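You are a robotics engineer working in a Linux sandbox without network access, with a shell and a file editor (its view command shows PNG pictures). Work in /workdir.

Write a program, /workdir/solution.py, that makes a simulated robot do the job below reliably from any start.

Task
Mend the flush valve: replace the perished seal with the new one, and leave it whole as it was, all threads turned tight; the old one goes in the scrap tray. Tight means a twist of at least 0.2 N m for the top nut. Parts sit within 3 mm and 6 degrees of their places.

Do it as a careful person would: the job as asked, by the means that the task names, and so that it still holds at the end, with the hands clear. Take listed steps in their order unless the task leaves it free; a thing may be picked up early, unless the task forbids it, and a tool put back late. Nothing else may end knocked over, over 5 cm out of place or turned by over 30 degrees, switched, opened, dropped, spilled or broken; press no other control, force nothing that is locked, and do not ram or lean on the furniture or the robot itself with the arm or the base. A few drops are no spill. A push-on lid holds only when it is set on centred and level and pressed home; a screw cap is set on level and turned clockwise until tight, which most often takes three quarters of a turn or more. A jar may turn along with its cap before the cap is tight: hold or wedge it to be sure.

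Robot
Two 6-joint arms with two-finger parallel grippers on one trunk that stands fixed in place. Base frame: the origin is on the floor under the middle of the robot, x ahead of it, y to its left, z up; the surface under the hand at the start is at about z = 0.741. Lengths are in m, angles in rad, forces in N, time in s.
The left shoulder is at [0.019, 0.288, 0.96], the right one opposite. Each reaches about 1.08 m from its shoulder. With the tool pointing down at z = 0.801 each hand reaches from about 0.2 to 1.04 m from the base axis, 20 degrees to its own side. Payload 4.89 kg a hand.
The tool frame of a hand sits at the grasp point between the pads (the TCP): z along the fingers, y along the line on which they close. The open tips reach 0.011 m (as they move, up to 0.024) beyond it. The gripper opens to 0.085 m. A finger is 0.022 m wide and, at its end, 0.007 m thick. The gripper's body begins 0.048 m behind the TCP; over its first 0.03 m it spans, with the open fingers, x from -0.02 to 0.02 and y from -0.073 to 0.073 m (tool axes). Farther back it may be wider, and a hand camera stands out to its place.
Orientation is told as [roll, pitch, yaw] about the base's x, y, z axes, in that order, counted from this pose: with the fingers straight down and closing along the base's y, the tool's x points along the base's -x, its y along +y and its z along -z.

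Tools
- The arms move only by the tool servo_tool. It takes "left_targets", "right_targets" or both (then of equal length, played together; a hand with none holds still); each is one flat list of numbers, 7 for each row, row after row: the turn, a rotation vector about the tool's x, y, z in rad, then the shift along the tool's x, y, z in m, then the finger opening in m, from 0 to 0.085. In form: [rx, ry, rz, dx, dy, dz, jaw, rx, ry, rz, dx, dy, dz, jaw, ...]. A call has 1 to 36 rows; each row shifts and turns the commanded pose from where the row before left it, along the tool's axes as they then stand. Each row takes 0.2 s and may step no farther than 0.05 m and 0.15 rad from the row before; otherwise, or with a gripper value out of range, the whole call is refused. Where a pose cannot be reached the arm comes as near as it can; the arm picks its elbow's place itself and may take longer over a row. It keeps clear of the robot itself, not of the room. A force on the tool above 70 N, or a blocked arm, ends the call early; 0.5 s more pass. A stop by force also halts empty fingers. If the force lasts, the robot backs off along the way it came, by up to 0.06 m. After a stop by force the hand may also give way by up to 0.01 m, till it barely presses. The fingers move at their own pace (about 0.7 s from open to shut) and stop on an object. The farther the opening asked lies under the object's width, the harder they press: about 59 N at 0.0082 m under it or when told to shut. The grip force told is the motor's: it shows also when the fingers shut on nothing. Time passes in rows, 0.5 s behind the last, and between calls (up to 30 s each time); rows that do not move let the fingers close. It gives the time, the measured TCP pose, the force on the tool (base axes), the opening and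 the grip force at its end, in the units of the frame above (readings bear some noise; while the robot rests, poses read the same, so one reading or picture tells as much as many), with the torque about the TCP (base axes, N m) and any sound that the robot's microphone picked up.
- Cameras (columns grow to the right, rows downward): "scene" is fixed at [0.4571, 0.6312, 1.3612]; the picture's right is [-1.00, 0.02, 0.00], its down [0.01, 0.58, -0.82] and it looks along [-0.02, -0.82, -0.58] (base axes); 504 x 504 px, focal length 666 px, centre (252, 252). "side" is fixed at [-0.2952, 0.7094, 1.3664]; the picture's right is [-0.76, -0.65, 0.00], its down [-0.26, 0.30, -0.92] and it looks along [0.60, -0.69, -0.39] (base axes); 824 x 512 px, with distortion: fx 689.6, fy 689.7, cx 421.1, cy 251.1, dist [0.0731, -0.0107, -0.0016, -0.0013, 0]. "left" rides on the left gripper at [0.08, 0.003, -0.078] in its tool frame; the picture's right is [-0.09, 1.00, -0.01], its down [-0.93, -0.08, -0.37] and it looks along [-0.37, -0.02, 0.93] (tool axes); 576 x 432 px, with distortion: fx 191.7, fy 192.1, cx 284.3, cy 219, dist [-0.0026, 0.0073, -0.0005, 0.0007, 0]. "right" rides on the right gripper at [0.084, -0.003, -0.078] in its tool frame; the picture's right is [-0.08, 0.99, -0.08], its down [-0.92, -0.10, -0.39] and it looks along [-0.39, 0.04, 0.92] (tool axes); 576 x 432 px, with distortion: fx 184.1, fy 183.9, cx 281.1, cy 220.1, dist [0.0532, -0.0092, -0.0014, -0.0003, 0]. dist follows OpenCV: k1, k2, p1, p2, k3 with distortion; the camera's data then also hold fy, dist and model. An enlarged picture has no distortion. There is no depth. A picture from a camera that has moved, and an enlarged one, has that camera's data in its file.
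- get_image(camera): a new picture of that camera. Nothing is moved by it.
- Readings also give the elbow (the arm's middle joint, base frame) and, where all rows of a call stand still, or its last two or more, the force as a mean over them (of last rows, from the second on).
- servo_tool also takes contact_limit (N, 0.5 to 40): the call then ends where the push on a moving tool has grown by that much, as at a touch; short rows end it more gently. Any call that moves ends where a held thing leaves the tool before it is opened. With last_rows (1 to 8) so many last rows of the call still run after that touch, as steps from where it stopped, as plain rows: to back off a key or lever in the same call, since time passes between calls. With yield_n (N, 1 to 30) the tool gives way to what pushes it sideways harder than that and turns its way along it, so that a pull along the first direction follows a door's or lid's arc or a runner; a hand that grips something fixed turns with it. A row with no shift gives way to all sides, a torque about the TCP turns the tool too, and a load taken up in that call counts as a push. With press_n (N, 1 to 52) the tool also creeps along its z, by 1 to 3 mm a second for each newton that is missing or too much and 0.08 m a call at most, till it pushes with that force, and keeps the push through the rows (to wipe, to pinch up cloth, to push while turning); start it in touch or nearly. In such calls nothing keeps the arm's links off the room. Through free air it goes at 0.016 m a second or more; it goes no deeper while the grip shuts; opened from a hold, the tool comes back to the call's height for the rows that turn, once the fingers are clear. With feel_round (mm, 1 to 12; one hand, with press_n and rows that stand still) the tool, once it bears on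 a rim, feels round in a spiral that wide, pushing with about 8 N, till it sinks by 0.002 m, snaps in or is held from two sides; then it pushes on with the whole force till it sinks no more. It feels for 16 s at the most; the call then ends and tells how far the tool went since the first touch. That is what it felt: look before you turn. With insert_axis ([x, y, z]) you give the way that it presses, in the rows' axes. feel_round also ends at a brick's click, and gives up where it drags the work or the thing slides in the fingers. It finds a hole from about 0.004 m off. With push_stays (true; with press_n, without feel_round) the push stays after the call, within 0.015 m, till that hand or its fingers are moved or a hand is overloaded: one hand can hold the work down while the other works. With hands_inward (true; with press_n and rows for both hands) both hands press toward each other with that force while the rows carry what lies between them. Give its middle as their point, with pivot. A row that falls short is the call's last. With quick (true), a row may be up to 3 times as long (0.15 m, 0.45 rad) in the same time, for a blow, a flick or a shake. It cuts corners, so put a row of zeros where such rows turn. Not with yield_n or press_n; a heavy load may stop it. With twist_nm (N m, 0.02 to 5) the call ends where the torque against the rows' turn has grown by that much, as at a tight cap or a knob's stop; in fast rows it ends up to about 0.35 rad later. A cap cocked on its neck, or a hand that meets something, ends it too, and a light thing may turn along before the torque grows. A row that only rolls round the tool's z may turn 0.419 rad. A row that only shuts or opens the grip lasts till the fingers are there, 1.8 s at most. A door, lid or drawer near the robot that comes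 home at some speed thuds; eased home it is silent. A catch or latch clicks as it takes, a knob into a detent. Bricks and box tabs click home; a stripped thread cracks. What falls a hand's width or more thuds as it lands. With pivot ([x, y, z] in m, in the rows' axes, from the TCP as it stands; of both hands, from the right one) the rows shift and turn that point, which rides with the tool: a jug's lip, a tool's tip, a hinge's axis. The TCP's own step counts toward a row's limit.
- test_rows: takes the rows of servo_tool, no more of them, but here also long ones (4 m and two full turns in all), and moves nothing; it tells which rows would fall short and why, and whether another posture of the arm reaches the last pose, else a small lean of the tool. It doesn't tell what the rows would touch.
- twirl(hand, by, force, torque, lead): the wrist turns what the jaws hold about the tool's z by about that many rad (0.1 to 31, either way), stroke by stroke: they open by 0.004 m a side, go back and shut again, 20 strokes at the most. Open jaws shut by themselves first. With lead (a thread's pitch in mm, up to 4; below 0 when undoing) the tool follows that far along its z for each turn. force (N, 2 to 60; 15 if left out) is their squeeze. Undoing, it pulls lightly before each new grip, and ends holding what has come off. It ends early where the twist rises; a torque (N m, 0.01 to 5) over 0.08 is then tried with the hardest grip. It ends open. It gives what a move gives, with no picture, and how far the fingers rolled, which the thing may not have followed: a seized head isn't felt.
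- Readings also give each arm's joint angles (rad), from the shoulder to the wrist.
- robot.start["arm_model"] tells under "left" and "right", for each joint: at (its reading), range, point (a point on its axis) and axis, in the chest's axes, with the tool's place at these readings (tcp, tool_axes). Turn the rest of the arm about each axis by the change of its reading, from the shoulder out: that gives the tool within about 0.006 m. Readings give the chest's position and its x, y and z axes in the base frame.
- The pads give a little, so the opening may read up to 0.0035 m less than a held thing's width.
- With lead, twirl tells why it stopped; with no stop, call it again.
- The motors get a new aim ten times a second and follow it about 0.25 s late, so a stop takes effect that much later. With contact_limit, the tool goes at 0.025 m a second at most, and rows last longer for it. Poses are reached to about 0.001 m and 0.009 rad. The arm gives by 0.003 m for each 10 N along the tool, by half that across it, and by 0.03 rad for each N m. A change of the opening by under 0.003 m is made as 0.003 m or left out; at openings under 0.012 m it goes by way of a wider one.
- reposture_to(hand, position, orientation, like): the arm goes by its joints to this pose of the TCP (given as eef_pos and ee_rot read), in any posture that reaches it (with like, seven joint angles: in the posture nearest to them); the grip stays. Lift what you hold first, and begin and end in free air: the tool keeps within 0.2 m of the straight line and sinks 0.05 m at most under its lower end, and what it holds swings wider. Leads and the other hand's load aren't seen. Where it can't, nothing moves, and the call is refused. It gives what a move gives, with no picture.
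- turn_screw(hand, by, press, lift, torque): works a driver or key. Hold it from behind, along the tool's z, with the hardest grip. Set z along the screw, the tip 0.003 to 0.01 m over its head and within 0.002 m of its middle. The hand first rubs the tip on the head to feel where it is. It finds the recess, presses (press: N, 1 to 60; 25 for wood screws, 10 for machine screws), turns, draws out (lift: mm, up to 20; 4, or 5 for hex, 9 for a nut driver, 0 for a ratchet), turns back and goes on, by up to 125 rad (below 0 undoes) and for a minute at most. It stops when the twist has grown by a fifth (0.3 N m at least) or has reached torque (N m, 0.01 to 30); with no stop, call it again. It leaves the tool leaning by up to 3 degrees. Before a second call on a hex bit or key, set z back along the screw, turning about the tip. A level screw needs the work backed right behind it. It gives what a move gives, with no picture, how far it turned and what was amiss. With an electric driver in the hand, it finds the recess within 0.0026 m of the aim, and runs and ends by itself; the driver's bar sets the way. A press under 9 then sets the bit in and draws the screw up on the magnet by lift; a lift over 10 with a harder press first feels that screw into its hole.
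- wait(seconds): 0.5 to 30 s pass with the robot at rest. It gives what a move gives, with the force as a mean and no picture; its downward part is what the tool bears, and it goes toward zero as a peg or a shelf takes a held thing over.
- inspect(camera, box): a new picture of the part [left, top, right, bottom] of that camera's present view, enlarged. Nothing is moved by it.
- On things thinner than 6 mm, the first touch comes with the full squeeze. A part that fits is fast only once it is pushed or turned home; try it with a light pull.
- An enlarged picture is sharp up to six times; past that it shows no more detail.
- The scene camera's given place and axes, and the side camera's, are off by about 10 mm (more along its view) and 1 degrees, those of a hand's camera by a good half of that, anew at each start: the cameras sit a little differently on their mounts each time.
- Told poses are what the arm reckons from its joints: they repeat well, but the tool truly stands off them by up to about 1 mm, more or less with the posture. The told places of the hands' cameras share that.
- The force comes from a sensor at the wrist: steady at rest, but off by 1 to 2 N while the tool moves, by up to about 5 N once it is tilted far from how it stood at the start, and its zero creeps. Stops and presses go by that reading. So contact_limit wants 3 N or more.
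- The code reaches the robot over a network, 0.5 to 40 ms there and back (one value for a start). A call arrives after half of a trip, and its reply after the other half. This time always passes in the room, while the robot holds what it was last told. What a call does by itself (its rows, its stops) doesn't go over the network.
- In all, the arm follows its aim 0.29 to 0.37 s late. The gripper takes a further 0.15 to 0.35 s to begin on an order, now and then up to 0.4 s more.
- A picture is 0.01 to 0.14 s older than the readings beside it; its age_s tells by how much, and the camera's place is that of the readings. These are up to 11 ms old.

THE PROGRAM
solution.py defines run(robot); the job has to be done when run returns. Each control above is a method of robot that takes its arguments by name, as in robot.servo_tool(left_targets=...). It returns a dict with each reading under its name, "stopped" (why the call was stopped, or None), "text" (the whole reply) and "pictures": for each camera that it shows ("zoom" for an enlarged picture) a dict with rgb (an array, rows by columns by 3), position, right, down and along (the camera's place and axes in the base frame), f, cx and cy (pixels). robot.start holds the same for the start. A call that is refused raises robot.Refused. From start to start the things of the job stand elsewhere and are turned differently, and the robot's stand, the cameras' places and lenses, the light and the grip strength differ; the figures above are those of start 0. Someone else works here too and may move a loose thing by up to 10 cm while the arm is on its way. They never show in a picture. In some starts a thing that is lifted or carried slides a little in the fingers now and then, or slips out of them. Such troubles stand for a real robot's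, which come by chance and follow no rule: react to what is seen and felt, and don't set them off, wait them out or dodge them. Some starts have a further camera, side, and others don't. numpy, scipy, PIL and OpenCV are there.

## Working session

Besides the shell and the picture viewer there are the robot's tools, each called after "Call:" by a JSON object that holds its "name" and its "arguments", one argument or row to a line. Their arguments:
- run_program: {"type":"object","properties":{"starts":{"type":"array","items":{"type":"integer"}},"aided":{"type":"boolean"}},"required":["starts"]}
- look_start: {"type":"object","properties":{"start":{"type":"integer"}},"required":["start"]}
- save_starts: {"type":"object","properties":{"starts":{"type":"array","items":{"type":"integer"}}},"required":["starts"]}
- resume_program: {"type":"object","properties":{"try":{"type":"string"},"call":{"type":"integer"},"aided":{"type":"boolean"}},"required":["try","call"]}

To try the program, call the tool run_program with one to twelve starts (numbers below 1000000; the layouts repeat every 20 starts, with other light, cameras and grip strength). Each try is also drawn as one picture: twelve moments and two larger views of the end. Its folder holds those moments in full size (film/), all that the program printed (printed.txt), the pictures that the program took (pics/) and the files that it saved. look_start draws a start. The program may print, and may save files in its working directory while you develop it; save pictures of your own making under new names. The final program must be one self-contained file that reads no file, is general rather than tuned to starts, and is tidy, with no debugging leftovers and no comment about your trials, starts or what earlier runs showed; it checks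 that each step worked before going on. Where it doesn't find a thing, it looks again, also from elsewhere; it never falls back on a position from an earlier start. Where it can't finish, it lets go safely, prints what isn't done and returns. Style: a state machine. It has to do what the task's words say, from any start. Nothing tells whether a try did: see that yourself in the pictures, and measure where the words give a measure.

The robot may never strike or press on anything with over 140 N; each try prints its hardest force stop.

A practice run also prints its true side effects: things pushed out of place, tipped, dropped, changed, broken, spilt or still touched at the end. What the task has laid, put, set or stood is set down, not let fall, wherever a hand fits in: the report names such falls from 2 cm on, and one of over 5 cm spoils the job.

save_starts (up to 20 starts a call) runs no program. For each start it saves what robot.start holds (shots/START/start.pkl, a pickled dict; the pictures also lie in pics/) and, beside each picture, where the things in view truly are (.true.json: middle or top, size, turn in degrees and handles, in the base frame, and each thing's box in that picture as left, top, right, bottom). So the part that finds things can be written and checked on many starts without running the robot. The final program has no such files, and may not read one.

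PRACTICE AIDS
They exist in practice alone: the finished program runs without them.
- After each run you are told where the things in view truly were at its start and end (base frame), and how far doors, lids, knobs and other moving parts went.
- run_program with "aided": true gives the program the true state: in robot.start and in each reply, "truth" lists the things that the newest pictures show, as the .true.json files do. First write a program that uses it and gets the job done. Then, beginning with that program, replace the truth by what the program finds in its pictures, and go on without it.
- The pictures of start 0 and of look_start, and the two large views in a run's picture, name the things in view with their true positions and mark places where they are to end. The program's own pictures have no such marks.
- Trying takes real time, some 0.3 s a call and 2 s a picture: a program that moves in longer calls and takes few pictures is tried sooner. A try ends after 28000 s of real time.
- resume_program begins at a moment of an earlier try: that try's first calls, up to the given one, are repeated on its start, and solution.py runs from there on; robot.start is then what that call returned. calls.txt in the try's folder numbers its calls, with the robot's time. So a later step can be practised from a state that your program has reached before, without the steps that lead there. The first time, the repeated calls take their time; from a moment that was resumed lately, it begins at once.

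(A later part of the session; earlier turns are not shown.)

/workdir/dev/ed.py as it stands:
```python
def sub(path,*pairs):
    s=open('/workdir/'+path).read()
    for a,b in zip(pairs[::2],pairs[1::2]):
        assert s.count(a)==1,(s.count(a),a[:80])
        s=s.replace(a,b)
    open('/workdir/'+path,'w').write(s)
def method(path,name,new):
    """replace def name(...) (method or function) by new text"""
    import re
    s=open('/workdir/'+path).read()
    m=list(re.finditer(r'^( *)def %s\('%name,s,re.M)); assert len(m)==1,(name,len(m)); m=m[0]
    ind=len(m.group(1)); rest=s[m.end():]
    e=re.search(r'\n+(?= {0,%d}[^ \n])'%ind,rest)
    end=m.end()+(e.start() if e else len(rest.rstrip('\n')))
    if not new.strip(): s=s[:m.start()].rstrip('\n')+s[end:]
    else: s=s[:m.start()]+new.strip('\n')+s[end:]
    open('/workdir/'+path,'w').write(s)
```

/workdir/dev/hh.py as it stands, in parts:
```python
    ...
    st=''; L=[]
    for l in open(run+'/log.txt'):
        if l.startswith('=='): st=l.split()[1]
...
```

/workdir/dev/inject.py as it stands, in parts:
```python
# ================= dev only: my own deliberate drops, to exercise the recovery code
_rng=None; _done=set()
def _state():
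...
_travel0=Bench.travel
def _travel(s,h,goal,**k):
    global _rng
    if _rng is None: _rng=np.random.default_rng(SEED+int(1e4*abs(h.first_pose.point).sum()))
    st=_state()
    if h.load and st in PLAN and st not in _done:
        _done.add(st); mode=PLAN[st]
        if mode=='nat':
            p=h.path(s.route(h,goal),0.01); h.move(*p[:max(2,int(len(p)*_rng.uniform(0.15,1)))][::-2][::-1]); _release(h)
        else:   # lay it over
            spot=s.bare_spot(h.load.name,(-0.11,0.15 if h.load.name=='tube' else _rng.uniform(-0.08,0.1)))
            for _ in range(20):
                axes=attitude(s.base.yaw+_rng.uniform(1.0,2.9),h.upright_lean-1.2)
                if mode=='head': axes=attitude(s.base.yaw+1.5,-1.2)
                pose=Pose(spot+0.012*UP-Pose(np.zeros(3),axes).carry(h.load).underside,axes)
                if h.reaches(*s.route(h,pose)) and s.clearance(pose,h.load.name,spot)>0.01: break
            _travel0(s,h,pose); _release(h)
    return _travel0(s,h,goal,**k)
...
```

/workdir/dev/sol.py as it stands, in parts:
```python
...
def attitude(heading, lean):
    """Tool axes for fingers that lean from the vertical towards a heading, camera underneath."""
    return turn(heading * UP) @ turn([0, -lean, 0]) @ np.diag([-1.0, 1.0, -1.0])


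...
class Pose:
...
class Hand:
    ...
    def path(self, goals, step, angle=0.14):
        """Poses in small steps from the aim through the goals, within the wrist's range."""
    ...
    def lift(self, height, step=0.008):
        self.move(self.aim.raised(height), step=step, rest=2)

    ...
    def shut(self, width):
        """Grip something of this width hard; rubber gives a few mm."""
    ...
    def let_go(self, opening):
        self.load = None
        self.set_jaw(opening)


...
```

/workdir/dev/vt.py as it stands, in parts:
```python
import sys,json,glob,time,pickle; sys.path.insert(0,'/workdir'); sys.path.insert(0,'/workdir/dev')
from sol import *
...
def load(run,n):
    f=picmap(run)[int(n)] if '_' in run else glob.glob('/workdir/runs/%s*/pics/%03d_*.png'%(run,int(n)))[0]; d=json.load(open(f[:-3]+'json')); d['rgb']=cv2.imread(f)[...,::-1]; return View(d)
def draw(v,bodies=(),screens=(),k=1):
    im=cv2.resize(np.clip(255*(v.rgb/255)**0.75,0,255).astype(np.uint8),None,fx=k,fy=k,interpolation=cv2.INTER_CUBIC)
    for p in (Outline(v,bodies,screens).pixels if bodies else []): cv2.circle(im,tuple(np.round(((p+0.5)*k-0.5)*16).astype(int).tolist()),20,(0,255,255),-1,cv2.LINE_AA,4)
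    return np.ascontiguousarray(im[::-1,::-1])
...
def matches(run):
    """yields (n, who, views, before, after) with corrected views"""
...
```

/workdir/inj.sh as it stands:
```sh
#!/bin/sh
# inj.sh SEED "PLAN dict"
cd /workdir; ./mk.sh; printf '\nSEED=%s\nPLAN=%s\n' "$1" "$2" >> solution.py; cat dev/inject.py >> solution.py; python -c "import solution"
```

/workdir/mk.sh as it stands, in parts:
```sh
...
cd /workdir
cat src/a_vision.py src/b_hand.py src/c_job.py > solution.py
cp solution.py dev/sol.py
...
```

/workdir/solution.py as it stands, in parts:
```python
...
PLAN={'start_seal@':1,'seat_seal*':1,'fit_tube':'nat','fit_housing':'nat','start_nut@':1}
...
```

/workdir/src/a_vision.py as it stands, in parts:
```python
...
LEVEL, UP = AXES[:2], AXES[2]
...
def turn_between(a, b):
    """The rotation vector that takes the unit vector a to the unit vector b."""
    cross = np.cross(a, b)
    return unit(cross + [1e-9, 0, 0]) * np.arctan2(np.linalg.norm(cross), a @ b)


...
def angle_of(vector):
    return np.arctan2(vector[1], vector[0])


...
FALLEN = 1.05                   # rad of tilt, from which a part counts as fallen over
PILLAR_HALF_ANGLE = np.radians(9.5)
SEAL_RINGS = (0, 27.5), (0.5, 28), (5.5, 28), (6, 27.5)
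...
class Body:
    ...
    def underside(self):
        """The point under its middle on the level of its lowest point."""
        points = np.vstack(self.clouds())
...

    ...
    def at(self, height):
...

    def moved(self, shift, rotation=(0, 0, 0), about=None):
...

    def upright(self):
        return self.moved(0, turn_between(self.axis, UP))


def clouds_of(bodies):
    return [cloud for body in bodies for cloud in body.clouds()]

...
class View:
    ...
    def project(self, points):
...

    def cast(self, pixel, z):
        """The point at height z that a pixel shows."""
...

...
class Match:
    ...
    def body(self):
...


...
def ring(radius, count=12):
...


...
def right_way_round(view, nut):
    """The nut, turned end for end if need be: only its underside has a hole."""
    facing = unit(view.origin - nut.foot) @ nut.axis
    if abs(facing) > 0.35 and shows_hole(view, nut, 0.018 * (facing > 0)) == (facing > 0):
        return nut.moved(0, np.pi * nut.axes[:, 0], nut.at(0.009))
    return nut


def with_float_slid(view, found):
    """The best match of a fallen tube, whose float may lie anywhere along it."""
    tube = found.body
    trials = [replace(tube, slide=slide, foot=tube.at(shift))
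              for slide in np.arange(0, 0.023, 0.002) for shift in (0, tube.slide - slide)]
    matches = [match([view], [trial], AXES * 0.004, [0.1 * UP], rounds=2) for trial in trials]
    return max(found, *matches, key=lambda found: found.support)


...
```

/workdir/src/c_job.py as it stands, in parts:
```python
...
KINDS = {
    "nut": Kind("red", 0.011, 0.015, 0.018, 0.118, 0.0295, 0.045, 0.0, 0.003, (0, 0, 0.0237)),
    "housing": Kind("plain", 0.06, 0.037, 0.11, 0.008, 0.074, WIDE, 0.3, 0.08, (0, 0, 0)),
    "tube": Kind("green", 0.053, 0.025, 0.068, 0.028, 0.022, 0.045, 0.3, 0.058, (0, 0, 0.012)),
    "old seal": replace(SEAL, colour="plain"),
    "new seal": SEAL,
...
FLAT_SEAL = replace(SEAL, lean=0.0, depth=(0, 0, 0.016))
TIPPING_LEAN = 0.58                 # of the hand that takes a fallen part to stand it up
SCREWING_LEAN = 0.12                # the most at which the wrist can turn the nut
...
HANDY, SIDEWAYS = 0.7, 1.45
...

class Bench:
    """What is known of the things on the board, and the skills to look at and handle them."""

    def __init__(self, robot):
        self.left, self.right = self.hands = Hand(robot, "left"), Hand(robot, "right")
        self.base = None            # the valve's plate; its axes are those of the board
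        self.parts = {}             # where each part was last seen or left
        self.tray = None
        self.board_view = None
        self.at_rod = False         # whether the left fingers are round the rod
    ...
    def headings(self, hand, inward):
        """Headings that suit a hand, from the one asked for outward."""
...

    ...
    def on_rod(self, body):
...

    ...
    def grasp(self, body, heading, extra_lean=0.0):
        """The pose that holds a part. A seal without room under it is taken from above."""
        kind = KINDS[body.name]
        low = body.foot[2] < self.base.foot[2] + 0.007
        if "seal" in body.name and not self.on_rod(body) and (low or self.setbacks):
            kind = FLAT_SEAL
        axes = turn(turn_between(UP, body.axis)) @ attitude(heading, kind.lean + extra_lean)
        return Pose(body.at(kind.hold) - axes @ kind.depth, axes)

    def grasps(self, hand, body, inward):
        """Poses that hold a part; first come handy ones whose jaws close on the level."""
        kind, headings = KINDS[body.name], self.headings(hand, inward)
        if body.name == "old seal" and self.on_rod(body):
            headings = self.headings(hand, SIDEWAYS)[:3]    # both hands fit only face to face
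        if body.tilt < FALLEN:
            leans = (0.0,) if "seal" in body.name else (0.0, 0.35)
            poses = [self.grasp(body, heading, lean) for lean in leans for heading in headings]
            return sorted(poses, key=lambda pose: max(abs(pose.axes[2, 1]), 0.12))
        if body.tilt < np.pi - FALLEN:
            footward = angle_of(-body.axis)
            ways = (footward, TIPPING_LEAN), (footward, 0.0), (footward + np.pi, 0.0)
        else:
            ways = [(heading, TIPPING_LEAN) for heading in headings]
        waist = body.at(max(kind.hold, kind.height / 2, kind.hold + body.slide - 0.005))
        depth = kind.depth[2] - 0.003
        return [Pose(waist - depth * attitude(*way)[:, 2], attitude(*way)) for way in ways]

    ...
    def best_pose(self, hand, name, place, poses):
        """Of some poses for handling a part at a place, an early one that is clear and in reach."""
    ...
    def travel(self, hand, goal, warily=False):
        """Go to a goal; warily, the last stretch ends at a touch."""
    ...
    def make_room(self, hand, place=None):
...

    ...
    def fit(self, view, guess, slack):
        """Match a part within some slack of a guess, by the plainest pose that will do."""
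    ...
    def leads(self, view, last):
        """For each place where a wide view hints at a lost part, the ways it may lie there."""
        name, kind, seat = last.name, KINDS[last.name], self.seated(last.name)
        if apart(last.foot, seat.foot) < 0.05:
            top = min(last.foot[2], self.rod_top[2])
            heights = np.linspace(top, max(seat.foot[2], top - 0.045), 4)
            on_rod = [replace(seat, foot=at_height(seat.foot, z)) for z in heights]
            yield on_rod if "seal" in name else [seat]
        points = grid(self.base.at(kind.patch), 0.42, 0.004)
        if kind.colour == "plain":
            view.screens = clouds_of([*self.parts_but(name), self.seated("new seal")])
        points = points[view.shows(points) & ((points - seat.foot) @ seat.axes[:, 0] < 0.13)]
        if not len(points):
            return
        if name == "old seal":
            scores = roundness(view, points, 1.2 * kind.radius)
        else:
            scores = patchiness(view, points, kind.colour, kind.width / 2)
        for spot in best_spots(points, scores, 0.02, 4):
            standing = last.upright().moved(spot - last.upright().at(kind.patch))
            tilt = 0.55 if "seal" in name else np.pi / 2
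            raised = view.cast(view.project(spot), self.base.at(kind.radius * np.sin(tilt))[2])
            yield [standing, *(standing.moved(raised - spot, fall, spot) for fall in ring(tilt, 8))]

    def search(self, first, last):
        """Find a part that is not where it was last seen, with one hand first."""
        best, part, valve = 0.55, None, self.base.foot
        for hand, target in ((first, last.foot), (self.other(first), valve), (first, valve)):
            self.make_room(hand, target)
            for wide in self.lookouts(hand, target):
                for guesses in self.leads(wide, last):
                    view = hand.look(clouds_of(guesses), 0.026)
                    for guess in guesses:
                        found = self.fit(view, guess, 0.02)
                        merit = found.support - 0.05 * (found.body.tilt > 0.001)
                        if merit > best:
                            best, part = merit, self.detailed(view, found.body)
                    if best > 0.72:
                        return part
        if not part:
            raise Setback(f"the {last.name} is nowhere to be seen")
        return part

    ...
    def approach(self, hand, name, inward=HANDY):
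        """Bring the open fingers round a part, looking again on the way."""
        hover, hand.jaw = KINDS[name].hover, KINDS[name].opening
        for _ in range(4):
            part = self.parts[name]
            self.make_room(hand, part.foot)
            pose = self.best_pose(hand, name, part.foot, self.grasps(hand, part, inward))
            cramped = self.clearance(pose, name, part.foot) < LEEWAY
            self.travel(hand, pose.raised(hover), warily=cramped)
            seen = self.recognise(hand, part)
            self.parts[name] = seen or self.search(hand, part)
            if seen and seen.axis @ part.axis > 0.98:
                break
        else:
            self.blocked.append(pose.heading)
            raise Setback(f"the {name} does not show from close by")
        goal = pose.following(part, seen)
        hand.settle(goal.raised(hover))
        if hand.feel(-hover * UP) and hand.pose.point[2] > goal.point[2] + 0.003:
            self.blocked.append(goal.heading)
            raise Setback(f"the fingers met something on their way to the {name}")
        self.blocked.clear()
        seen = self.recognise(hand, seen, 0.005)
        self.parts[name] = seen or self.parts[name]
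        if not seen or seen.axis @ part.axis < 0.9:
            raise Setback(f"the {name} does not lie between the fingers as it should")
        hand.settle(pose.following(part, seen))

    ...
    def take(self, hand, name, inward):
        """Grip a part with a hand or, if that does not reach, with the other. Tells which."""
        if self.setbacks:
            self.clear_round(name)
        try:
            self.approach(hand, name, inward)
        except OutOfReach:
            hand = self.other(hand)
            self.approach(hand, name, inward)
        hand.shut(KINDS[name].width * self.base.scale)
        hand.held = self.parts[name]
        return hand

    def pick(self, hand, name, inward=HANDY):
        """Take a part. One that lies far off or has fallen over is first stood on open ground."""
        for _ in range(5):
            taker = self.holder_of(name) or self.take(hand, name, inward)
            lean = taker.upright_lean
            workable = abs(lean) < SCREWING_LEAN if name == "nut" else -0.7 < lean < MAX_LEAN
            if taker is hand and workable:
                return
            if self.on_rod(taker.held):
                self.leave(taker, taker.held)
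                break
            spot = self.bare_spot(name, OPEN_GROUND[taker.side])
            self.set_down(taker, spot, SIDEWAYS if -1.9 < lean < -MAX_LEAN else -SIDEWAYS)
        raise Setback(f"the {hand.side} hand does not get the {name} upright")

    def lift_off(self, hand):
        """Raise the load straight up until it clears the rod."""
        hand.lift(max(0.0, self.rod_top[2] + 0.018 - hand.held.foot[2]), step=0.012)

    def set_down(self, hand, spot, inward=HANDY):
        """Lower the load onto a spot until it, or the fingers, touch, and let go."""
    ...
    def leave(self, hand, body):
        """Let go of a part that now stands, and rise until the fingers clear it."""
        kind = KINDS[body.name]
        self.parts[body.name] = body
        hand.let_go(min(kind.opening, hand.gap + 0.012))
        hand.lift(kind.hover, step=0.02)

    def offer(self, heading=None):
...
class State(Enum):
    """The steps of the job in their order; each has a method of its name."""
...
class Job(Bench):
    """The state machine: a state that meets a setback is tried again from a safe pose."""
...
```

Call:
{"name": "run_program", "arguments": {
  "starts": [54,57,58,59],
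  "aided": true
}}

```text
start 54: the program ran to its end; ended at 956 s after 958 calls; force stops 0; side effects: none; picture: runs/025_start54/film.png
truly, at the start (base frame, m): new seal middle [0.633, 0.173, 0.771], turned 72.0 degrees; lift tube middle [0.558, -0.006, 0.814], turned -101.0 degrees; valve float middle [0.558, -0.006, 0.8], turned -101.0 degrees; valve housing middle [0.558, -0.006, 0.815], turned -101.0 degrees; top nut middle [0.558, -0.006, 0.875], turned 156.0 degrees; perished seal middle [0.558, -0.006, 0.78], turned -101.0 degrees; scrap top [0.547, -0.196, 0.761], turned -141.0 degrees; scrap tray middle [0.547, -0.196, 0.769], turned -141.0 degrees; valve leaflet middle [0.861, -0.118, 0.878], turned -105.0 degrees; yellow t-shirt middle [0.823, 0.384, 0.773], its own corners (two of the hem, then the upper outer ends) [[0.765, 0.414, 0.747], [0.776, 0.322, 0.747], [0.8, 0.29, 0.746], [0.796, 0.473, 0.746]], the middle of its top edge [0.917, 0.344, 0.747], 20% lying open; fire extinguisher middle [0.629, -0.584, 0.913], turned 169.0 degrees; flush valve base middle [0.558, -0.006, 0.816], turned -101.0 degrees
truly, at the end (base frame, m): new seal middle [0.559, -0.006, 0.78], turned -90.0 degrees; lift tube middle [0.512, 0.074, 0.788], turned 169.0 degrees; valve float middle [0.512, 0.073, 0.771], turned 146.0 degrees; valve housing middle [0.422, 0.02, 0.808], turned -124.0 degrees; top nut middle [0.425, -0.101, 0.765], turned -28.0 degrees; perished seal middle [0.546, -0.197, 0.764], turned -136.0 degrees; scrap top [0.547, -0.195, 0.761], turned -141.0 degrees; scrap tray middle [0.547, -0.195, 0.769], turned -141.0 degrees; yellow t-shirt middle [0.823, 0.384, 0.773], its own corners (two of the hem, then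 the upper outer ends) [[0.765, 0.414, 0.747], [0.776, 0.322, 0.747], [0.8, 0.29, 0.746], [0.796, 0.473, 0.746]], the middle of its top edge [0.917, 0.344, 0.747], 20% lying open; flush valve base middle [0.559, -0.006, 0.816], turned -101.0 degrees; valve board middle [0.522, 0.001, 0.756], turned -101.0 degrees; fire extinguisher middle [0.629, -0.584, 0.913], turned 169.0 degrees
Setback while trying to start the new seal on the rod: INJECTED
Setback while trying to push the new seal home: INJECTED
Setback while trying to put back the tube and the float: INJECTED
Setback while trying to put back the tube and the float: the left fingers shut to 0.039 m, not 0.020 m
Setback while trying to put back the tube and the float: the left fingers shut to 0.039 m, not 0.020 m
Setback while trying to put back the tube and the float: the left fingers shut to 0.039 m, not 0.020 m
Setback while trying to put back the tube and the float: the left fingers shut to 0.040 m, not 0.020 m
Setback while trying to put back the tube and the float: the fingers met something on their way to the tube
Setback while trying to put back the tube and the float: the left fingers shut to 0.040 m, not 0.020 m
Setback while trying to put back the tube and the float: the left fingers shut to 0.039 m, not 0.020 m
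Setback while trying to put back the tube and the float: the left fingers shut to 0.040 m, not 0.020 m
Not done: put back the tube and the float; put back the housing; start the nut on its thread; turn the housing as it was; tighten the nut; inspect the work

start 57: the program ran to its end; ended at 1220 s after 1011 calls; force stops 0; side effects: none; picture: runs/025_start57/film.png
truly, at the start (base frame, m): new seal middle [0.53, 0.182, 0.769], turned -71.0 degrees; lift tube middle [0.476, -0.022, 0.814], turned -92.0 degrees; valve float middle [0.476, -0.022, 0.8], turned -92.0 degrees; valve housing middle [0.476, -0.022, 0.815], turned -92.0 degrees; top nut middle [0.476, -0.022, 0.877], turned 43.0 degrees; perished seal middle [0.476, -0.022, 0.778], turned -92.0 degrees; scrap top [0.492, -0.219, 0.758], turned 135.0 degrees; scrap tray middle [0.492, -0.219, 0.767], turned 135.0 degrees; flush valve base middle [0.476, -0.022, 0.816], turned -92.0 degrees; valve leaflet middle [0.769, -0.078, 0.874], turned -90.0 degrees; valve board middle [0.438, -0.021, 0.754], turned -92.0 degrees; fire extinguisher middle [0.638, -0.582, 0.909], turned 178.0 degrees
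truly, at the end (base frame, m): new seal middle [0.478, -0.022, 0.778], turned -70.0 degrees; lift tube middle [0.477, -0.023, 0.814], turned -41.0 degrees; valve float middle [0.477, -0.023, 0.799], turned -51.0 degrees; valve housing middle [0.477, -0.022, 0.9], turned 14.0 degrees; top nut middle [0.357, -0.143, 0.763], turned -126.0 degrees; perished seal middle [0.493, -0.219, 0.761], turned -124.0 degrees; scrap top [0.493, -0.219, 0.758], turned 135.0 degrees; scrap tray middle [0.493, -0.219, 0.767], turned 135.0 degrees; yellow t-shirt middle [0.672, 0.406, 0.77], its own corners (two of the hem, then the upper outer ends) [[0.61, 0.426, 0.743], [0.636, 0.338, 0.743], [0.665, 0.31, 0.743], [0.631, 0.489, 0.743]], the middle of its top edge [0.771, 0.382, 0.743], 20% lying open; flush valve base middle [0.478, -0.022, 0.816], turned -92.0 degrees; valve board middle [0.438, -0.02, 0.754], turned -92.0 degrees; fire extinguisher middle [0.638, -0.582, 0.909], turned 178.0 degrees
Setback while trying to start the new seal on the rod: the left hand was stopped: stopped in row 6 (left hand): the held thing left the tool; the commanded pose is now the measured one
Setback while trying to put back the tube and the float: INJECTED
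Setback while trying to put back the housing: INJECTED
Setback while trying to put back the housing: the housing does not go down to its seat
Setback while trying to put back the housing: the housing does not go down to its seat
Setback while trying to put back the housing: the housing does not go down to its seat
Setback while trying to put back the housing: the housing does not go down to its seat
Setback while trying to put back the housing: the housing does not go down to its seat
Setback while trying to put back the housing: the housing does not go down to its seat
Setback while trying to put back the housing: the housing does not go down to its seat
Setback while trying to put back the housing: the housing does not go down to its seat
Not done: put back the housing; start the nut on its thread; turn the housing as it was; tighten the nut; inspect the work

start 58: the program ran to its end; ended at 776 s after 592 calls; force stops 0; side effects: none; picture: runs/025_start58/film.png
truly, at the start (base frame, m): new seal middle [0.527, 0.326, 0.774], turned -88.0 degrees; lift tube middle [0.501, 0.132, 0.818], turned -86.0 degrees; valve float middle [0.501, 0.132, 0.804], turned -86.0 degrees; valve housing middle [0.501, 0.132, 0.818], turned -86.0 degrees; top nut middle [0.501, 0.132, 0.88], turned 45.0 degrees; perished seal middle [0.501, 0.132, 0.783], turned -86.0 degrees; scrap top [0.547, -0.066, 0.763], turned -28.0 degrees; scrap tray middle [0.547, -0.066, 0.772], turned -28.0 degrees; fire extinguisher middle [0.72, -0.408, 0.915], turned -176.0 degrees; yellow t-shirt middle [0.654, 0.577, 0.775], its own corners (two of the hem, then the upper outer ends) [[0.59, 0.591, 0.749], [0.624, 0.506, 0.749], [0.656, 0.481, 0.749], [0.604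, 0.656, 0.749]], the middle of its top edge [0.755, 0.563, 0.749], 20% lying open; flush valve base middle [0.501, 0.132, 0.819], turned -86.0 degrees; valve board middle [0.464, 0.129, 0.759], turned -86.0 degrees
truly, at the end (base frame, m): new seal middle [0.501, 0.131, 0.783], turned 117.0 degrees; lift tube middle [0.357, 0.194, 0.781], turned -73.0 degrees; valve float middle [0.368, 0.197, 0.782], turned -73.0 degrees; valve housing middle [0.371, 0.112, 0.811], turned -92.0 degrees; top nut middle [0.397, 0.003, 0.768], turned -82.0 degrees; perished seal middle [0.548, -0.066, 0.766], turned -120.0 degrees; scrap top [0.547, -0.066, 0.763], turned -28.0 degrees; scrap tray middle [0.547, -0.066, 0.772], turned -28.0 degrees; yellow t-shirt middle [0.654, 0.577, 0.775], its own corners (two of the hem, then the upper outer ends) [[0.59, 0.591, 0.749], [0.624, 0.506, 0.749], [0.656, 0.481, 0.749], [0.604, 0.656, 0.749]], the middle of its top edge [0.755, 0.563, 0.749], 20% lying open; flush valve base middle [0.501, 0.131, 0.819], turned -86.0 degrees; valve board middle [0.464, 0.129, 0.759], turned -86.0 degrees; fire extinguisher middle [0.72, -0.408, 0.915], turned -176.0 degrees
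Setback while trying to start the new seal on the rod: INJECTED
Setback while trying to push the new seal home: INJECTED
Setback while trying to put back the tube and the float: INJECTED
Setback while trying to put back the tube and the float: the fingers met something on their way to the tube
Setback while trying to put back the tube and the float: the fingers met something on their way to the tube
Setback while trying to put back the tube and the float: the fingers met something on their way to the tube
Setback while trying to put back the tube and the float: the fingers met something on their way to the tube
Setback while trying to put back the tube and the float: the fingers met something on their way to the tube
Setback while trying to put back the tube and the float: the fingers met something on their way to the tube
Setback while trying to put back the tube and the float: the fingers met something on their way to the tube
Setback while trying to put back the tube and the float: the fingers met something on their way to the tube
Not done: put back the tube and the float; put back the housing; start the nut on its thread; turn the housing as it was; tighten the nut; inspect the work

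start 59: the program ran to its end; ended at 2388 s after 3323 calls; force stops 0; side effects: none; picture: runs/025_start59/film.png
truly, at the start (base frame, m): new seal middle [0.54, 0.146, 0.76], turned 71.0 degrees; lift tube middle [0.482, -0.06, 0.807], turned -93.0 degrees; valve float middle [0.482, -0.06, 0.792], turned -93.0 degrees; valve housing middle [0.482, -0.06, 0.808], turned -93.0 degrees; top nut middle [0.482, -0.06, 0.872], turned -93.0 degrees; perished seal middle [0.482, -0.06, 0.77], turned -93.0 degrees; scrap top [0.511, -0.266, 0.749], turned -15.0 degrees; scrap tray middle [0.511, -0.266, 0.758], turned -15.0 degrees; fire extinguisher middle [0.633, -0.624, 0.898], turned 177.0 degrees; valve leaflet middle [0.789, -0.075, 0.865], turned -89.0 degrees; flush valve base middle [0.482, -0.06, 0.809], turned -93.0 degrees
truly, at the end (base frame, m): new seal middle [0.482, -0.06, 0.77], turned 71.0 degrees; lift tube middle [0.431, 0.035, 0.779], turned 158.0 degrees; valve float middle [0.43, 0.036, 0.76], turned 154.0 degrees; valve housing middle [0.342, -0.05, 0.8], turned -92.0 degrees; top nut middle [0.355, -0.184, 0.754], turned 100.0 degrees; perished seal middle [0.511, -0.266, 0.752], turned -135.0 degrees; scrap top [0.511, -0.266, 0.749], turned -15.0 degrees; scrap tray middle [0.511, -0.266, 0.758], turned -15.0 degrees; yellow t-shirt middle [0.683, 0.365, 0.76], its own corners (two of the hem, then the upper outer ends) [[0.621, 0.386, 0.734], [0.645, 0.298, 0.734], [0.674, 0.269, 0.733], [0.643, 0.449, 0.733]], the middle of its top edge [0.781, 0.339, 0.734], 20% lying open; flush valve base middle [0.482, -0.06, 0.809], turned -93.0 degrees; valve board middle [0.442, -0.058, 0.745], turned -93.0 degrees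; fire extinguisher middle [0.633, -0.624, 0.898], turned 177.0 degrees
Setback while trying to start the new seal on the rod: INJECTED
Setback while trying to push the new seal home: INJECTED
Setback while trying to put back the tube and the float: INJECTED
Setback while trying to put back the tube and the float: the tube does not show from close by
Setback while trying to put back the tube and the float: the tube does not show from close by
Setback while trying to put back the tube and the float: the tube does not show from close by
Setback while trying to put back the tube and the float: the tube does not show from close by
Setback while trying to put back the tube and the float: the tube does not show from close by
Setback while trying to put back the tube and the float: the tube does not show from close by
Setback while trying to put back the tube and the float: the tube does not show from close by
Setback while trying to put back the tube and the float: the tube does not show from close by
Not done: put back the tube and the float; put back the housing; start the nut on its thread; turn the housing as it was; tighten the nut; inspect the work
```

```bash
cd /workdir; grep -H "LEFT" runs/0{14,15,16,17,18,19,20,21,22,23,24,25}_*/log.txt | sed 's#runs/##; s#/log.txt##; s/F\[[^]]*\]//' | cut -c1-200 | head -50; echo; L=$(grep -n "INJECTED" runs/025_start57/log.txt | tail -1 | cut -d: -f1); sed -n "$((L-3)),\$p" runs/025_start57/log.txt | grep -v "stand_by\|r attempt\|r let_go" | cut -c1-150 | head -60
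```

```text
019_start32:130 l _travel/travel t176 [740.7 142.7 920.1]  M-0.02 g11.6 LEFT  heard: thud {top nut [761 195 753] y-47 t180}
019_start32:574 l _travel/travel t753 [850.0 27.0 903.0]  M0.01 g36.0 LEFT  heard: thud {ew seal [861 77 755] y-120 t171}
020_start37:135 l _travel/travel t180 [356.3 -142.8 871.7]  M0.03 g12.4 LEFT  heard: thud {top nut [362 -148 763] y-118 t0}
021_start45:216 r slide_seal/lift t300 [465.9 -93.4 878.3]  M-0.01 g35.3 LEFT 
022_start52:263 l _travel/travel t345 [909.4 224.2 887.0]  M-0.06 g35.2 LEFT  {ew seal [914 220 759] y89 t0}
022_start52:532 l _travel/travel t692 [923.3 178.4 850.0]  M-0.04 g11.5 LEFT  {top nut [921 180 753] y-152 t180}
022_start53:266 l _travel/travel t356 [693.9 137.0 924.3]  M0.04 g37.2 LEFT  heard: thud {ew seal [698 174 757] y74 t18}
023_start52:443 l lift_off/lift t598 [761.5 201.3 909.7]  M-0.01 g11.5 LEFT  heard: thud {top nut [762 200 753] y-54 t0}
023_start55:122 l _travel/travel t158 [350.9 -4.4 931.6]  M0.08 g56.8 LEFT  heard: thud {housing [201 -230 626] y-70 t128}
024_start58:490 l _travel/travel t644 [384.9 162.7 935.1]  M-0.02 g11.6 LEFT  heard: thud {top nut [384 163 774] y110 t90}
024_start58:515 l _travel/travel t677 [389.2 180.3 935.2]  M0.20 g11.2 LEFT  heard: thud {top nut [391 271 768] y-103 t180}
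024_start58:555 l _travel/travel t734 [389.1 163.7 935.1]  M0.00 g12.0 LEFT  heard: thud {top nut [391 163 774] y-2 t90}
024_start58:755 l set_down/feel t976 [388.0 163.0 811.6]  M0.00 g11.6 LEFT  {top nut [390 165 774] y-146 t90}
025_start57:220 l _travel/travel t297 [525.8 186.9 882.2]  M-0.13 g36.9 LEFT  {ew seal [504 208 765] y-83 t17}

380 l let_go/set_jaw t512 [343.5 -7.3 974.1] F[-0.6 1.0 -0.1] M-0.02 g84.0   heard: thud {housing [420 64 805] y-13 t125}
381 l _release/lift t514 [343.2 -7.2 1024.5] F[-0.5 1.5 0.2] M-0.04 g84.0   {housing [473 125 807] y14 t180}
382 l _release/set_jaw t515 [343.2 -7.2 1024.5] F[-0.3 1.3 0.1] M-0.04 g55.9  
!! SETBACK Setback('INJECTED')
== recover t515 real 1011
384 l attempt/recover t518 [343.2 -7.2 1024.5] F[-0.4 1.4 0.1] M-0.04 g55.9  
385 l let_go/set_jaw t520 [343.2 -7.2 1024.5] F[-0.4 1.4 0.2] M-0.04 g85.3  
386 l let_go/set_jaw t520 [343.2 -7.2 1024.5] F[-0.3 1.4 0.1] M-0.05 g85.3  
391 l _travel/travel t526 [335.2 -0.1 983.5] F[-0.3 0.3 0.1] M-0.02 g85.3  
392 pic left
393 pic left
394 pic left
395 pic left
396 pic left
   match fit housing sup 0.87 d[8.4 -5.4 14.7] tilt 0.0 ERR[1.7 0.4 15.4] ttilt 180
== fit_housing t526 real 1026
398 l _travel/travel t531 [473.4 124.3 910.3] F[-0.2 1.3 0.0] M-0.01 g85.3  
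399 pic left
   match fit housing sup 0.89 d[-0.3 -0.5 -0.2] tilt 0.0 ERR[1.4 -0.1 15.2] ttilt 180
400 l approach/settle t532 [475.3 125.1 911.4] F[-0.4 1.2 0.1] M-0.02 g85.3  
401 l approach/settle t533 [474.4 124.6 911.3] F[-0.5 1.5 0.1] M-0.03 g85.3  
402 l approach/feel t536 [474.2 125.2 846.4] F[-0.2 1.3 0.0] M-0.03 g85.3  
403 pic left
   match fit housing sup 0.76 d[0.7 -0.6 -1.1] tilt 0.0 ERR[2.1 -0.7 14.1] ttilt 180
404 l approach/settle t537 [474.5 124.2 845.5] F[-0.1 1.5 0.2] M-0.03 g85.3  
405 l approach/settle t538 [475.2 124.3 844.3] F[-0.1 1.6 -0.1] M-0.04 g85.3  
406 l shut/set_jaw t540 [475.3 124.3 844.7] F[-0.1 1.5 0.6] M-0.03 g71.5  
407 l lift_off/lift t543 [474.4 124.4 973.1] F[-0.3 1.3 -0.6] M-0.04 g71.5   {housing [473 125 936] y14 t180}
408 l _travel/travel t546 [479.0 -20.7 972.2] F[-0.1 1.4 -0.6] M-0.05 g71.5   {housing [478 -20 935] y14 t180}
409 r _travel/travel t548 [384.2 -137.8 944.2] F[0.5 1.4 1.4] M0.03 g65.5  
410 pic left
411 pic right
   match review_load housing sup 0.73 d[-0.6 0.9 2.0] tilt 0.3 ERR[-0.2 0.2 15.7] ttilt 180
   match review_load housing sup 0.73 d[-0.6 0.9 2.1] tilt 0.3 ERR[-0.2 0.2 15.7] ttilt 180
   match track_base plate sup 1.00 d[-0.6 0.2 0.0] tilt 0.0 ERR[0.7 0.0 0.4] ttilt 0
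   match track_base rod end sup 0.61 d[0.8 0.2 0.0] tilt 0.0 ERR[1.5 0.2 0.4] ttilt 0
412 l offer/settle t549 [479.4 -21.7 961.5] F[-0.2 1.5 -0.4] M-0.04 g71.5   {housing [478 -21 924] y14 t180}
413 l offer/settle t550 [480.2 -21.4 961.3] F[-0.3 0.9 -0.3] M-0.02 g71.5  
414 l lower_over_rod/feel t551 [480.2 -21.9 958.6] F[-0.1 1.4 0.5] M-0.03 g71.5 TOUCH  {housing [478 -21 921] y14 t179}
415 pic left
416 pic right
   match review_load housing sup 0.74 d[0.1 -0.3 0.1] tilt 0.5 ERR[0.9 -0.2 16.2] ttilt 179
   match review_load housing sup 0.68 d[0.0 -0.1 -2.0] tilt 0.6 ERR[0.9 -0.2 14.1] ttilt 179
417 l lower_over_rod/lift t553 [480.2 -22.0 961.5] F[-0.2 1.4 -0.8] M-0.03 g71.5   {housing [478 -21 924] y14 t179}
418 l lower_over_rod/settle t554 [481.5 -21.5 961.7] F[-1.3 0.5 -0.7] M-0.02 g71.5   {housing [480 -20 924] y14 t179}
419 l lower_over_rod/feel t555 [481.1 -21.7 958.9] F[-1.9 -0.2 0.7] M0.00 g71.5 TOUCH  {housing [479 -21 921] y14 t179}
420 l lower_over_rod/lift t556 [482.1 -21.4 961.8] F[-0.8 0.7 -1.0] M-0.03 g71.5   {housing [480 -20 924] y14 t179}
421 l lower_over_rod/settle t557 [480.1 -20.1 961.4] F[-0.5 0.6 -0.6] M-0.03 g71.5   {housing [478 -19 924] y14 t179} {ve base [477 -20 817] y-92 t1}
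422 l lower_over_rod/settle t558 [481.0 -19.8 962.3] F[-0.8 0.7 -0.7] M-0.04 g71.5  
423 l lower_over_rod/feel t560 [481.0 -21.0 958.7] F[-1.9 0.3 1.1] M-0.03 g71.5 TOUCH  {housing [479 -20 921] y14 t179}
424 l lower_over_rod/lift t561 [481.4 -19.9 961.5] F[-0.8 0.7 -1.1] M-0.04 g71.5   {housing [479 -19 924] y14 t179}
425 l lower_over_rod/settle t562 [479.6 -20.7 961.4] F[-0.2 0.7 -0.4] M-0.03 g71.5  
426 l lower_over_rod/settle t563 [479.2 -20.0 962.2] F[0.2 0.9 -0.5] M-0.03 g71.5   {housing [477 -19 925] y14 t179}
427 l lower_over_rod/feel t564 [479.1 -21.4 958.8] F[0.3 0.2 1.0] M-0.01 g71.5 TOUCH  {housing [477 -20 921] y14 t179}
428 l lower_over_rod/lift t565 [479.7 -19.9 961.5] F[-0.2 0.6 -1.1] M-0.02 g71.5   {housing [478 -19 924] y14 t179}
429 l lower_over_rod/settle t566 [478.3 -21.9 961.2] F[-0.2 1.6 -0.7] M-0.04 g71.5   {housing [476 -21 924] y14 t179}
430 l lower_over_rod/settle t568 [478.7 -20.6 962.1] F[-0.5 0.9 -1.0] M-0.03 g71.5   {housing [477 -19 925] y14 t179}
431 l lower_over_rod/feel t569 [478.7 -21.5 958.7] F[-0.1 0.7 0.8] M-0.04 g71.5 TOUCH  {housing [477 -20 921] y14 t179}
432 l lower_over_rod/lift t570 [478.3 -20.9 961.5] F[-0.0 0.8 -0.9] M-0.03 g71.5   {housing [477 -20 924] y14 t179}
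433 l lower_over_rod/settle t571 [480.3 -22.0 961.4] F[-0.3 1.3 -0.9] M-0.02 g71.5  grep: runs/018_*/log.txt: No such file or directory
```

```bash
cd /workdir; cat > /tmp/e.py <<'EOF'
import sys; sys.path.insert(0,'/workdir/dev')
from ed import *
sub('src/a_vision.py',
'''    trials = [replace(tube, slide=slide, foot=tube.at(shift))
              for slide in np.arange(0, 0.023, 0.002) for shift in (0, tube.slide - slide)]
''','''    trials = [replace(tube, slide=slide, foot=tube.at(shift))
              for slide in np.linspace(0, FLOAT_PLAY, 18) for shift in (0, tube.slide - slide)]
''',
'''PILLAR_HALF_ANGLE = np''','''FLOAT_PLAY = 0.034              # how far the float can slide along the tube
PILLAR_HALF_ANGLE = np''')
sub('src/c_job.py',
'''TIPPING_LEAN = 0.58 ''','''BY_FLOAT = replace(KINDS["tube"], width=0.05, opening=0.07, hold=0.014, depth=(0, 0, 0.015))
TIPPING_LEAN = 0.58 ''',
'''class Bench:
''','''def kind_of(part):
    """How a part is held as it lies: a fallen tube by its float, if that covers its stem."""
    return BY_FLOAT if part.slide > 0.005 and part.tilt > FALLEN else KINDS[part.name]


def postures(view, part, spot, ground):
    """The ways a part may stand, lie or stand on its head where a view shows its colour."""
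    kind, standing = KINDS[part.name], part.upright()
    standing = standing.moved(spot - standing.at(kind.patch))
    tilt = 0.55 if "seal" in part.name else np.pi / 2
    raised = view.cast(view.project(spot), ground + part.scale * kind.radius * np.sin(tilt))
    lying = [standing.moved(raised - spot, fall, spot) for fall in ring(tilt, 8)]
    capsized = replace(standing.capsized(kind.height), slide=FLOAT_PLAY * (part.name == "tube"))
    return [standing, *lying] + [capsized] * (part.name in ("tube", "housing"))


class Bench:
''',
'''            standing = last.upright().moved(spot - last.upright().at(kind.patch))
            tilt = 0.55 if "seal" in name else np.pi / 2
            raised = view.cast(view.project(spot), self.base.at(kind.radius * np.sin(tilt))[2])
            yield [standing, *(standing.moved(raised - spot, fall, spot) for fall in ring(tilt, 8))]
''','''            yield postures(view, last, spot, self.base.foot[2])
''',
'''        kind, headings = KINDS[body.name], self.headings(hand, inward)
''','''        kind, headings = kind_of(body), self.headings(hand, inward)
''',
'''            footward = angle_of(-body.axis)
            ways = (footward, TIPPING_LEAN), (footward, 0.0), (footward + np.pi, 0.0)
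        else:
            ways = [(heading, TIPPING_LEAN) for heading in headings]
        waist = body.at(max(kind.hold, kind.height / 2, kind.hold + body.slide - 0.005))
''','''            footward, hold = angle_of(-body.axis), max(kind.hold, kind.height / 2)
            ways = [] if kind is BY_FLOAT else [(footward, TIPPING_LEAN)]
            ways += [(footward, 0.0), (footward + np.pi, 0.0)]
        else:
            hold = min(kind.height - kind.hold, kind.height / 2, 0.025)
            ways = [(heading, TIPPING_LEAN) for heading in headings]
        waist = body.at(kind.hold + body.slide if kind is BY_FLOAT else hold)
''',
'''                        merit = found.support - 0.05 * (found.body.tilt > 0.001)
''','''                        merit = found.support - self.oddity(found.body)
''',
'''    def search(self, first, last):
''','''    def oddity(self, body):
        """What speaks against a match: that it is tilted, or that it hangs in the air."""
        aloft = body.underside[2] > self.base.foot[2] + 0.009 and not self.on_rod(body)
        return 0.05 * (body.tilt > 0.001) + 0.12 * (aloft and "seal" not in body.name)

    def search(self, first, last):
''',
'''        hover, hand.jaw = KINDS[name].hover, KINDS[name].opening
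        for _ in range(4):
            part = self.parts[name]
''','''        for _ in range(4):
            part = self.parts[name]
            hover, hand.jaw = KINDS[name].hover, kind_of(part).opening
''',
'''            if seen and seen.axis @ part.axis > 0.98:
''','''            if seen and seen.axis @ part.axis > 0.98 and kind_of(seen) is kind_of(part):
''',
'''        hand.shut(KINDS[name].width * self.base.scale)
''','''        hand.shut(kind_of(self.parts[name]).width * self.base.scale)
''',
'''            self.set_down(taker, spot, SIDEWAYS''','''            if kind_of(taker.held) is BY_FLOAT:
                self.home_float(taker, spot)
            self.set_down(taker, spot, SIDEWAYS''',
'''    def lift_off(self, hand):
''','''    def home_float(self, hand, spot):
        """Tip a tube that is held by its float flange up, so that it slides home."""
        lean = hand.upright_lean - np.copysign(2.7, hand.upright_lean)
        poses = [Pose(spot + 0.2 * UP, attitude(heading, lean))
                 for heading in self.headings(hand, np.copysign(SIDEWAYS, lean))]
        self.make_room(hand, spot)
        self.travel(hand, self.best_pose(hand, "tube", spot, poses))
        hand.load = replace(hand.load, foot=hand.load.at(hand.load.slide), slide=0.0)

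    def lift_off(self, hand):
''',
'''        kind = KINDS[body.name]
        self.parts[body.name] = body
        hand.let_go(min(kind.opening, hand.gap + 0.012))
        hand.lift(kind.hover, step=0.02)
''','''        self.parts[body.name] = body
        hand.let_go(hand.gap + 0.012)
        hand.lift(KINDS[body.name].hover, step=0.02)
''')
sub('src/a_vision.py',
'''        return self.moved(0, turn_between(self.axis, UP))
''','''        return self.moved(0, turn_between(self.axis, UP))

    def capsized(self, height):
        return self.moved(0, np.pi * self.axes[:, 0], self.at(height / 2))
''',
'''nut.moved(0, np.pi * nut.axes[:, 0], nut.at(0.009))''','''nut.capsized(0.018)''')
s=open('/workdir/dev/inject.py').read()
s=s.replace('''        _done.add(st); mode=PLAN[st]
''','''        mode=PLAN[st]
        if isinstance(mode,int):
            if 'pick' in [f.name for f in _tb.extract_stack()]: return _travel0(s,h,goal,**k)
            _cnt[st]=_cnt.get(st,0)+1; s.setbacks=0
            if _cnt[st]>=mode: _done.add(st)
            mode='nat'
        else: _done.add(st)
''').replace("_done=set()","_done=set(); _cnt={}")
s+='''
_att0=Job.attempt
def _att(s,state):
    if 'stop' in PLAN and list(State).index(state)>list(State).index(State[PLAN['stop'].upper()]): return True
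    return _att0(s,state)
Job.attempt=_att
'''
open('/workdir/dev/inject.py','w').write(s)
EOF
python /tmp/e.py; ./inj.sh 7 "{'park_tube':4,'stop':'park_tube'}"; cd dev; cat > t59.py <<'EOF'
from vt import *
class B(Bench):
    def __init__(s): pass
ims=[]
for run,name,lo in (('025_start59','tube',340),('025_start54','tube',340),('025_start58','tube',340),('025_start57','housing',390)):
    bn=B(); done=set(); k=0
    inj=[int(x) for x in re.findall(r'^(\d+) l _release/set_jaw',open('/workdir/runs/%s/log.txt'%run).read(),re.M)][-1]
    for n,who,views,a,b in matches(run):
        if a[0].name=='plate': bn.base=b[0]
        if a[0].name==name and who=='fit' and a[0].tilt<0.001 and n>inj and n not in done and len(done)<14:
            done.add(n); v=views()[0]
            ms=[bn.fit(v,g,0.02) for g in postures(v,a[0],a[0].at(KINDS[name].patch),bn.base.foot[2])]
            ms.sort(key=lambda m:bn.oddity(m.body)-m.support); m=ms[0]
            print(run,n,*['%.2f-%.2f t%d s%d |'%(m.support,bn.oddity(m.body),np.degrees(m.body.tilt),1000*m.body.slide) for m in ms[:3]])
            if m.support>0.7 and k<2: k+=1; ims.append(cv2.resize(draw(v,m.bodies),(380,380)))
ims+=[ims[0]*0]*8
cv2.imwrite('/workdir/pics/a.png',np.vstack([np.hstack(ims[i:i+4]) for i in (0,4)])[...,::-1])
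EOF
timeout 560 python t59.py
```

```text
025_start59 326 0.43-0.00 t0 s0 | 0.37-0.17 t180 s26 | 0.24-0.05 t90 s0 |
025_start59 327 0.92-0.05 t177 s34 | 0.50-0.00 t0 s0 | 0.24-0.05 t89 s0 |
025_start59 328 0.88-0.05 t180 s28 | 0.63-0.05 t5 s0 | 0.19-0.05 t89 s0 |
025_start59 329 0.88-0.05 t180 s28 | 0.59-0.00 t0 s0 | 0.20-0.05 t90 s0 |
025_start59 330 0.89-0.05 t180 s28 | 0.57-0.00 t0 s0 | 0.25-0.05 t89 s0 |
025_start59 334 0.33-0.00 t0 s0 | 0.33-0.17 t180 s34 | 0.18-0.05 t90 s0 |
025_start59 335 0.85-0.05 t180 s34 | 0.28-0.05 t89 s0 | 0.24-0.05 t90 s0 |
025_start59 336 0.80-0.05 t177 s34 | 0.34-0.12 t0 s0 | 0.22-0.05 t89 s0 |
025_start59 337 0.80-0.05 t180 s18 | 0.68-0.05 t21 s0 | 0.24-0.05 t90 s0 |
025_start59 338 0.83-0.05 t180 s18 | 0.36-0.00 t0 s0 | 0.31-0.05 t90 s0 |
025_start59 342 0.53-0.12 t0 s0 | 0.37-0.17 t180 s24 | 0.24-0.05 t90 s0 |
025_start59 343 0.86-0.05 t180 s34 | 0.49-0.12 t0 s0 | 0.23-0.05 t90 s0 |
025_start59 344 0.86-0.05 t180 s34 | 0.24-0.05 t89 s0 | 0.21-0.05 t89 s0 |
025_start59 345 0.89-0.05 t180 s34 | 0.53-0.00 t0 s0 | 0.28-0.05 t90 s0 |
025_start54 351 0.49-0.00 t0 s0 | 0.33-0.05 t180 s34 | 0.18-0.05 t90 s0 |
025_start54 352 0.97-0.05 t179 s34 | 0.26-0.05 t90 s0 | 0.22-0.05 t89 s0 |
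025_start54 353 0.86-0.05 t171 s34 | 0.74-0.05 t4 s0 | 0.28-0.05 t89 s0 |
025_start54 354 0.98-0.05 t179 s32 | 0.76-0.00 t0 s0 | 0.31-0.05 t89 s0 |
025_start54 373 0.97-0.05 t179 s34 | 0.54-0.00 t0 s0 | 0.34-0.05 t89 s0 |
025_start54 377 1.00-0.05 t179 s34 | 0.49-0.00 t0 s0 | 0.26-0.05 t90 s0 |
025_start54 378 0.50-0.00 t0 s0 | 0.43-0.05 t179 s20 | 0.31-0.05 t90 s0 |
025_start54 379 0.99-0.05 t179 s34 | 0.43-0.00 t0 s0 | 0.32-0.05 t90 s0 |
025_start54 380 0.99-0.05 t179 s32 | 0.44-0.00 t0 s0 | 0.32-0.05 t89 s0 |
025_start54 384 0.99-0.05 t179 s32 | 0.53-0.12 t0 s0 | 0.27-0.05 t89 s0 |
025_start54 385 0.52-0.00 t0 s0 | 0.30-0.05 t90 s0 | 0.30-0.05 t179 s34 |
025_start54 386 0.89-0.05 t179 s28 | 0.52-0.12 t0 s0 | 0.34-0.05 t89 s0 |
025_start54 387 0.96-0.05 t179 s32 | 0.54-0.12 t0 s0 | 0.46-0.05 t89 s24 |
025_start54 391 0.95-0.05 t179 s34 | 0.56-0.12 t0 s0 | 0.31-0.05 t89 s0 |
025_start58 347 0.83-0.05 t90 s2 | 0.83-0.05 t90 s2 | 0.44-0.00 t0 s0 |
025_start57 393 0.41-0.05 t89 s0 | 0.46-0.17 t90 s0 | 0.33-0.05 t90 s0 |
025_start57 394 0.33-0.05 t90 s0 | 0.33-0.05 t180 s0 | 0.30-0.05 t90 s0 |
025_start57 395 0.95-0.05 t180 s0 | 0.34-0.00 t0 s0 | 0.32-0.05 t89 s0 |
025_start57 396 0.95-0.05 t180 s0 | 0.87-0.12 t0 s0 | 0.45-0.05 t90 s0 |
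025_start57 399 0.97-0.05 t180 s0 | 0.89-0.12 t0 s0 | 0.55-0.05 t89 s0 |
025_start57 403 0.98-0.05 t180 s0 | 0.82-0.00 t0 s0 | 0.55-0.05 t89 s0 |
```

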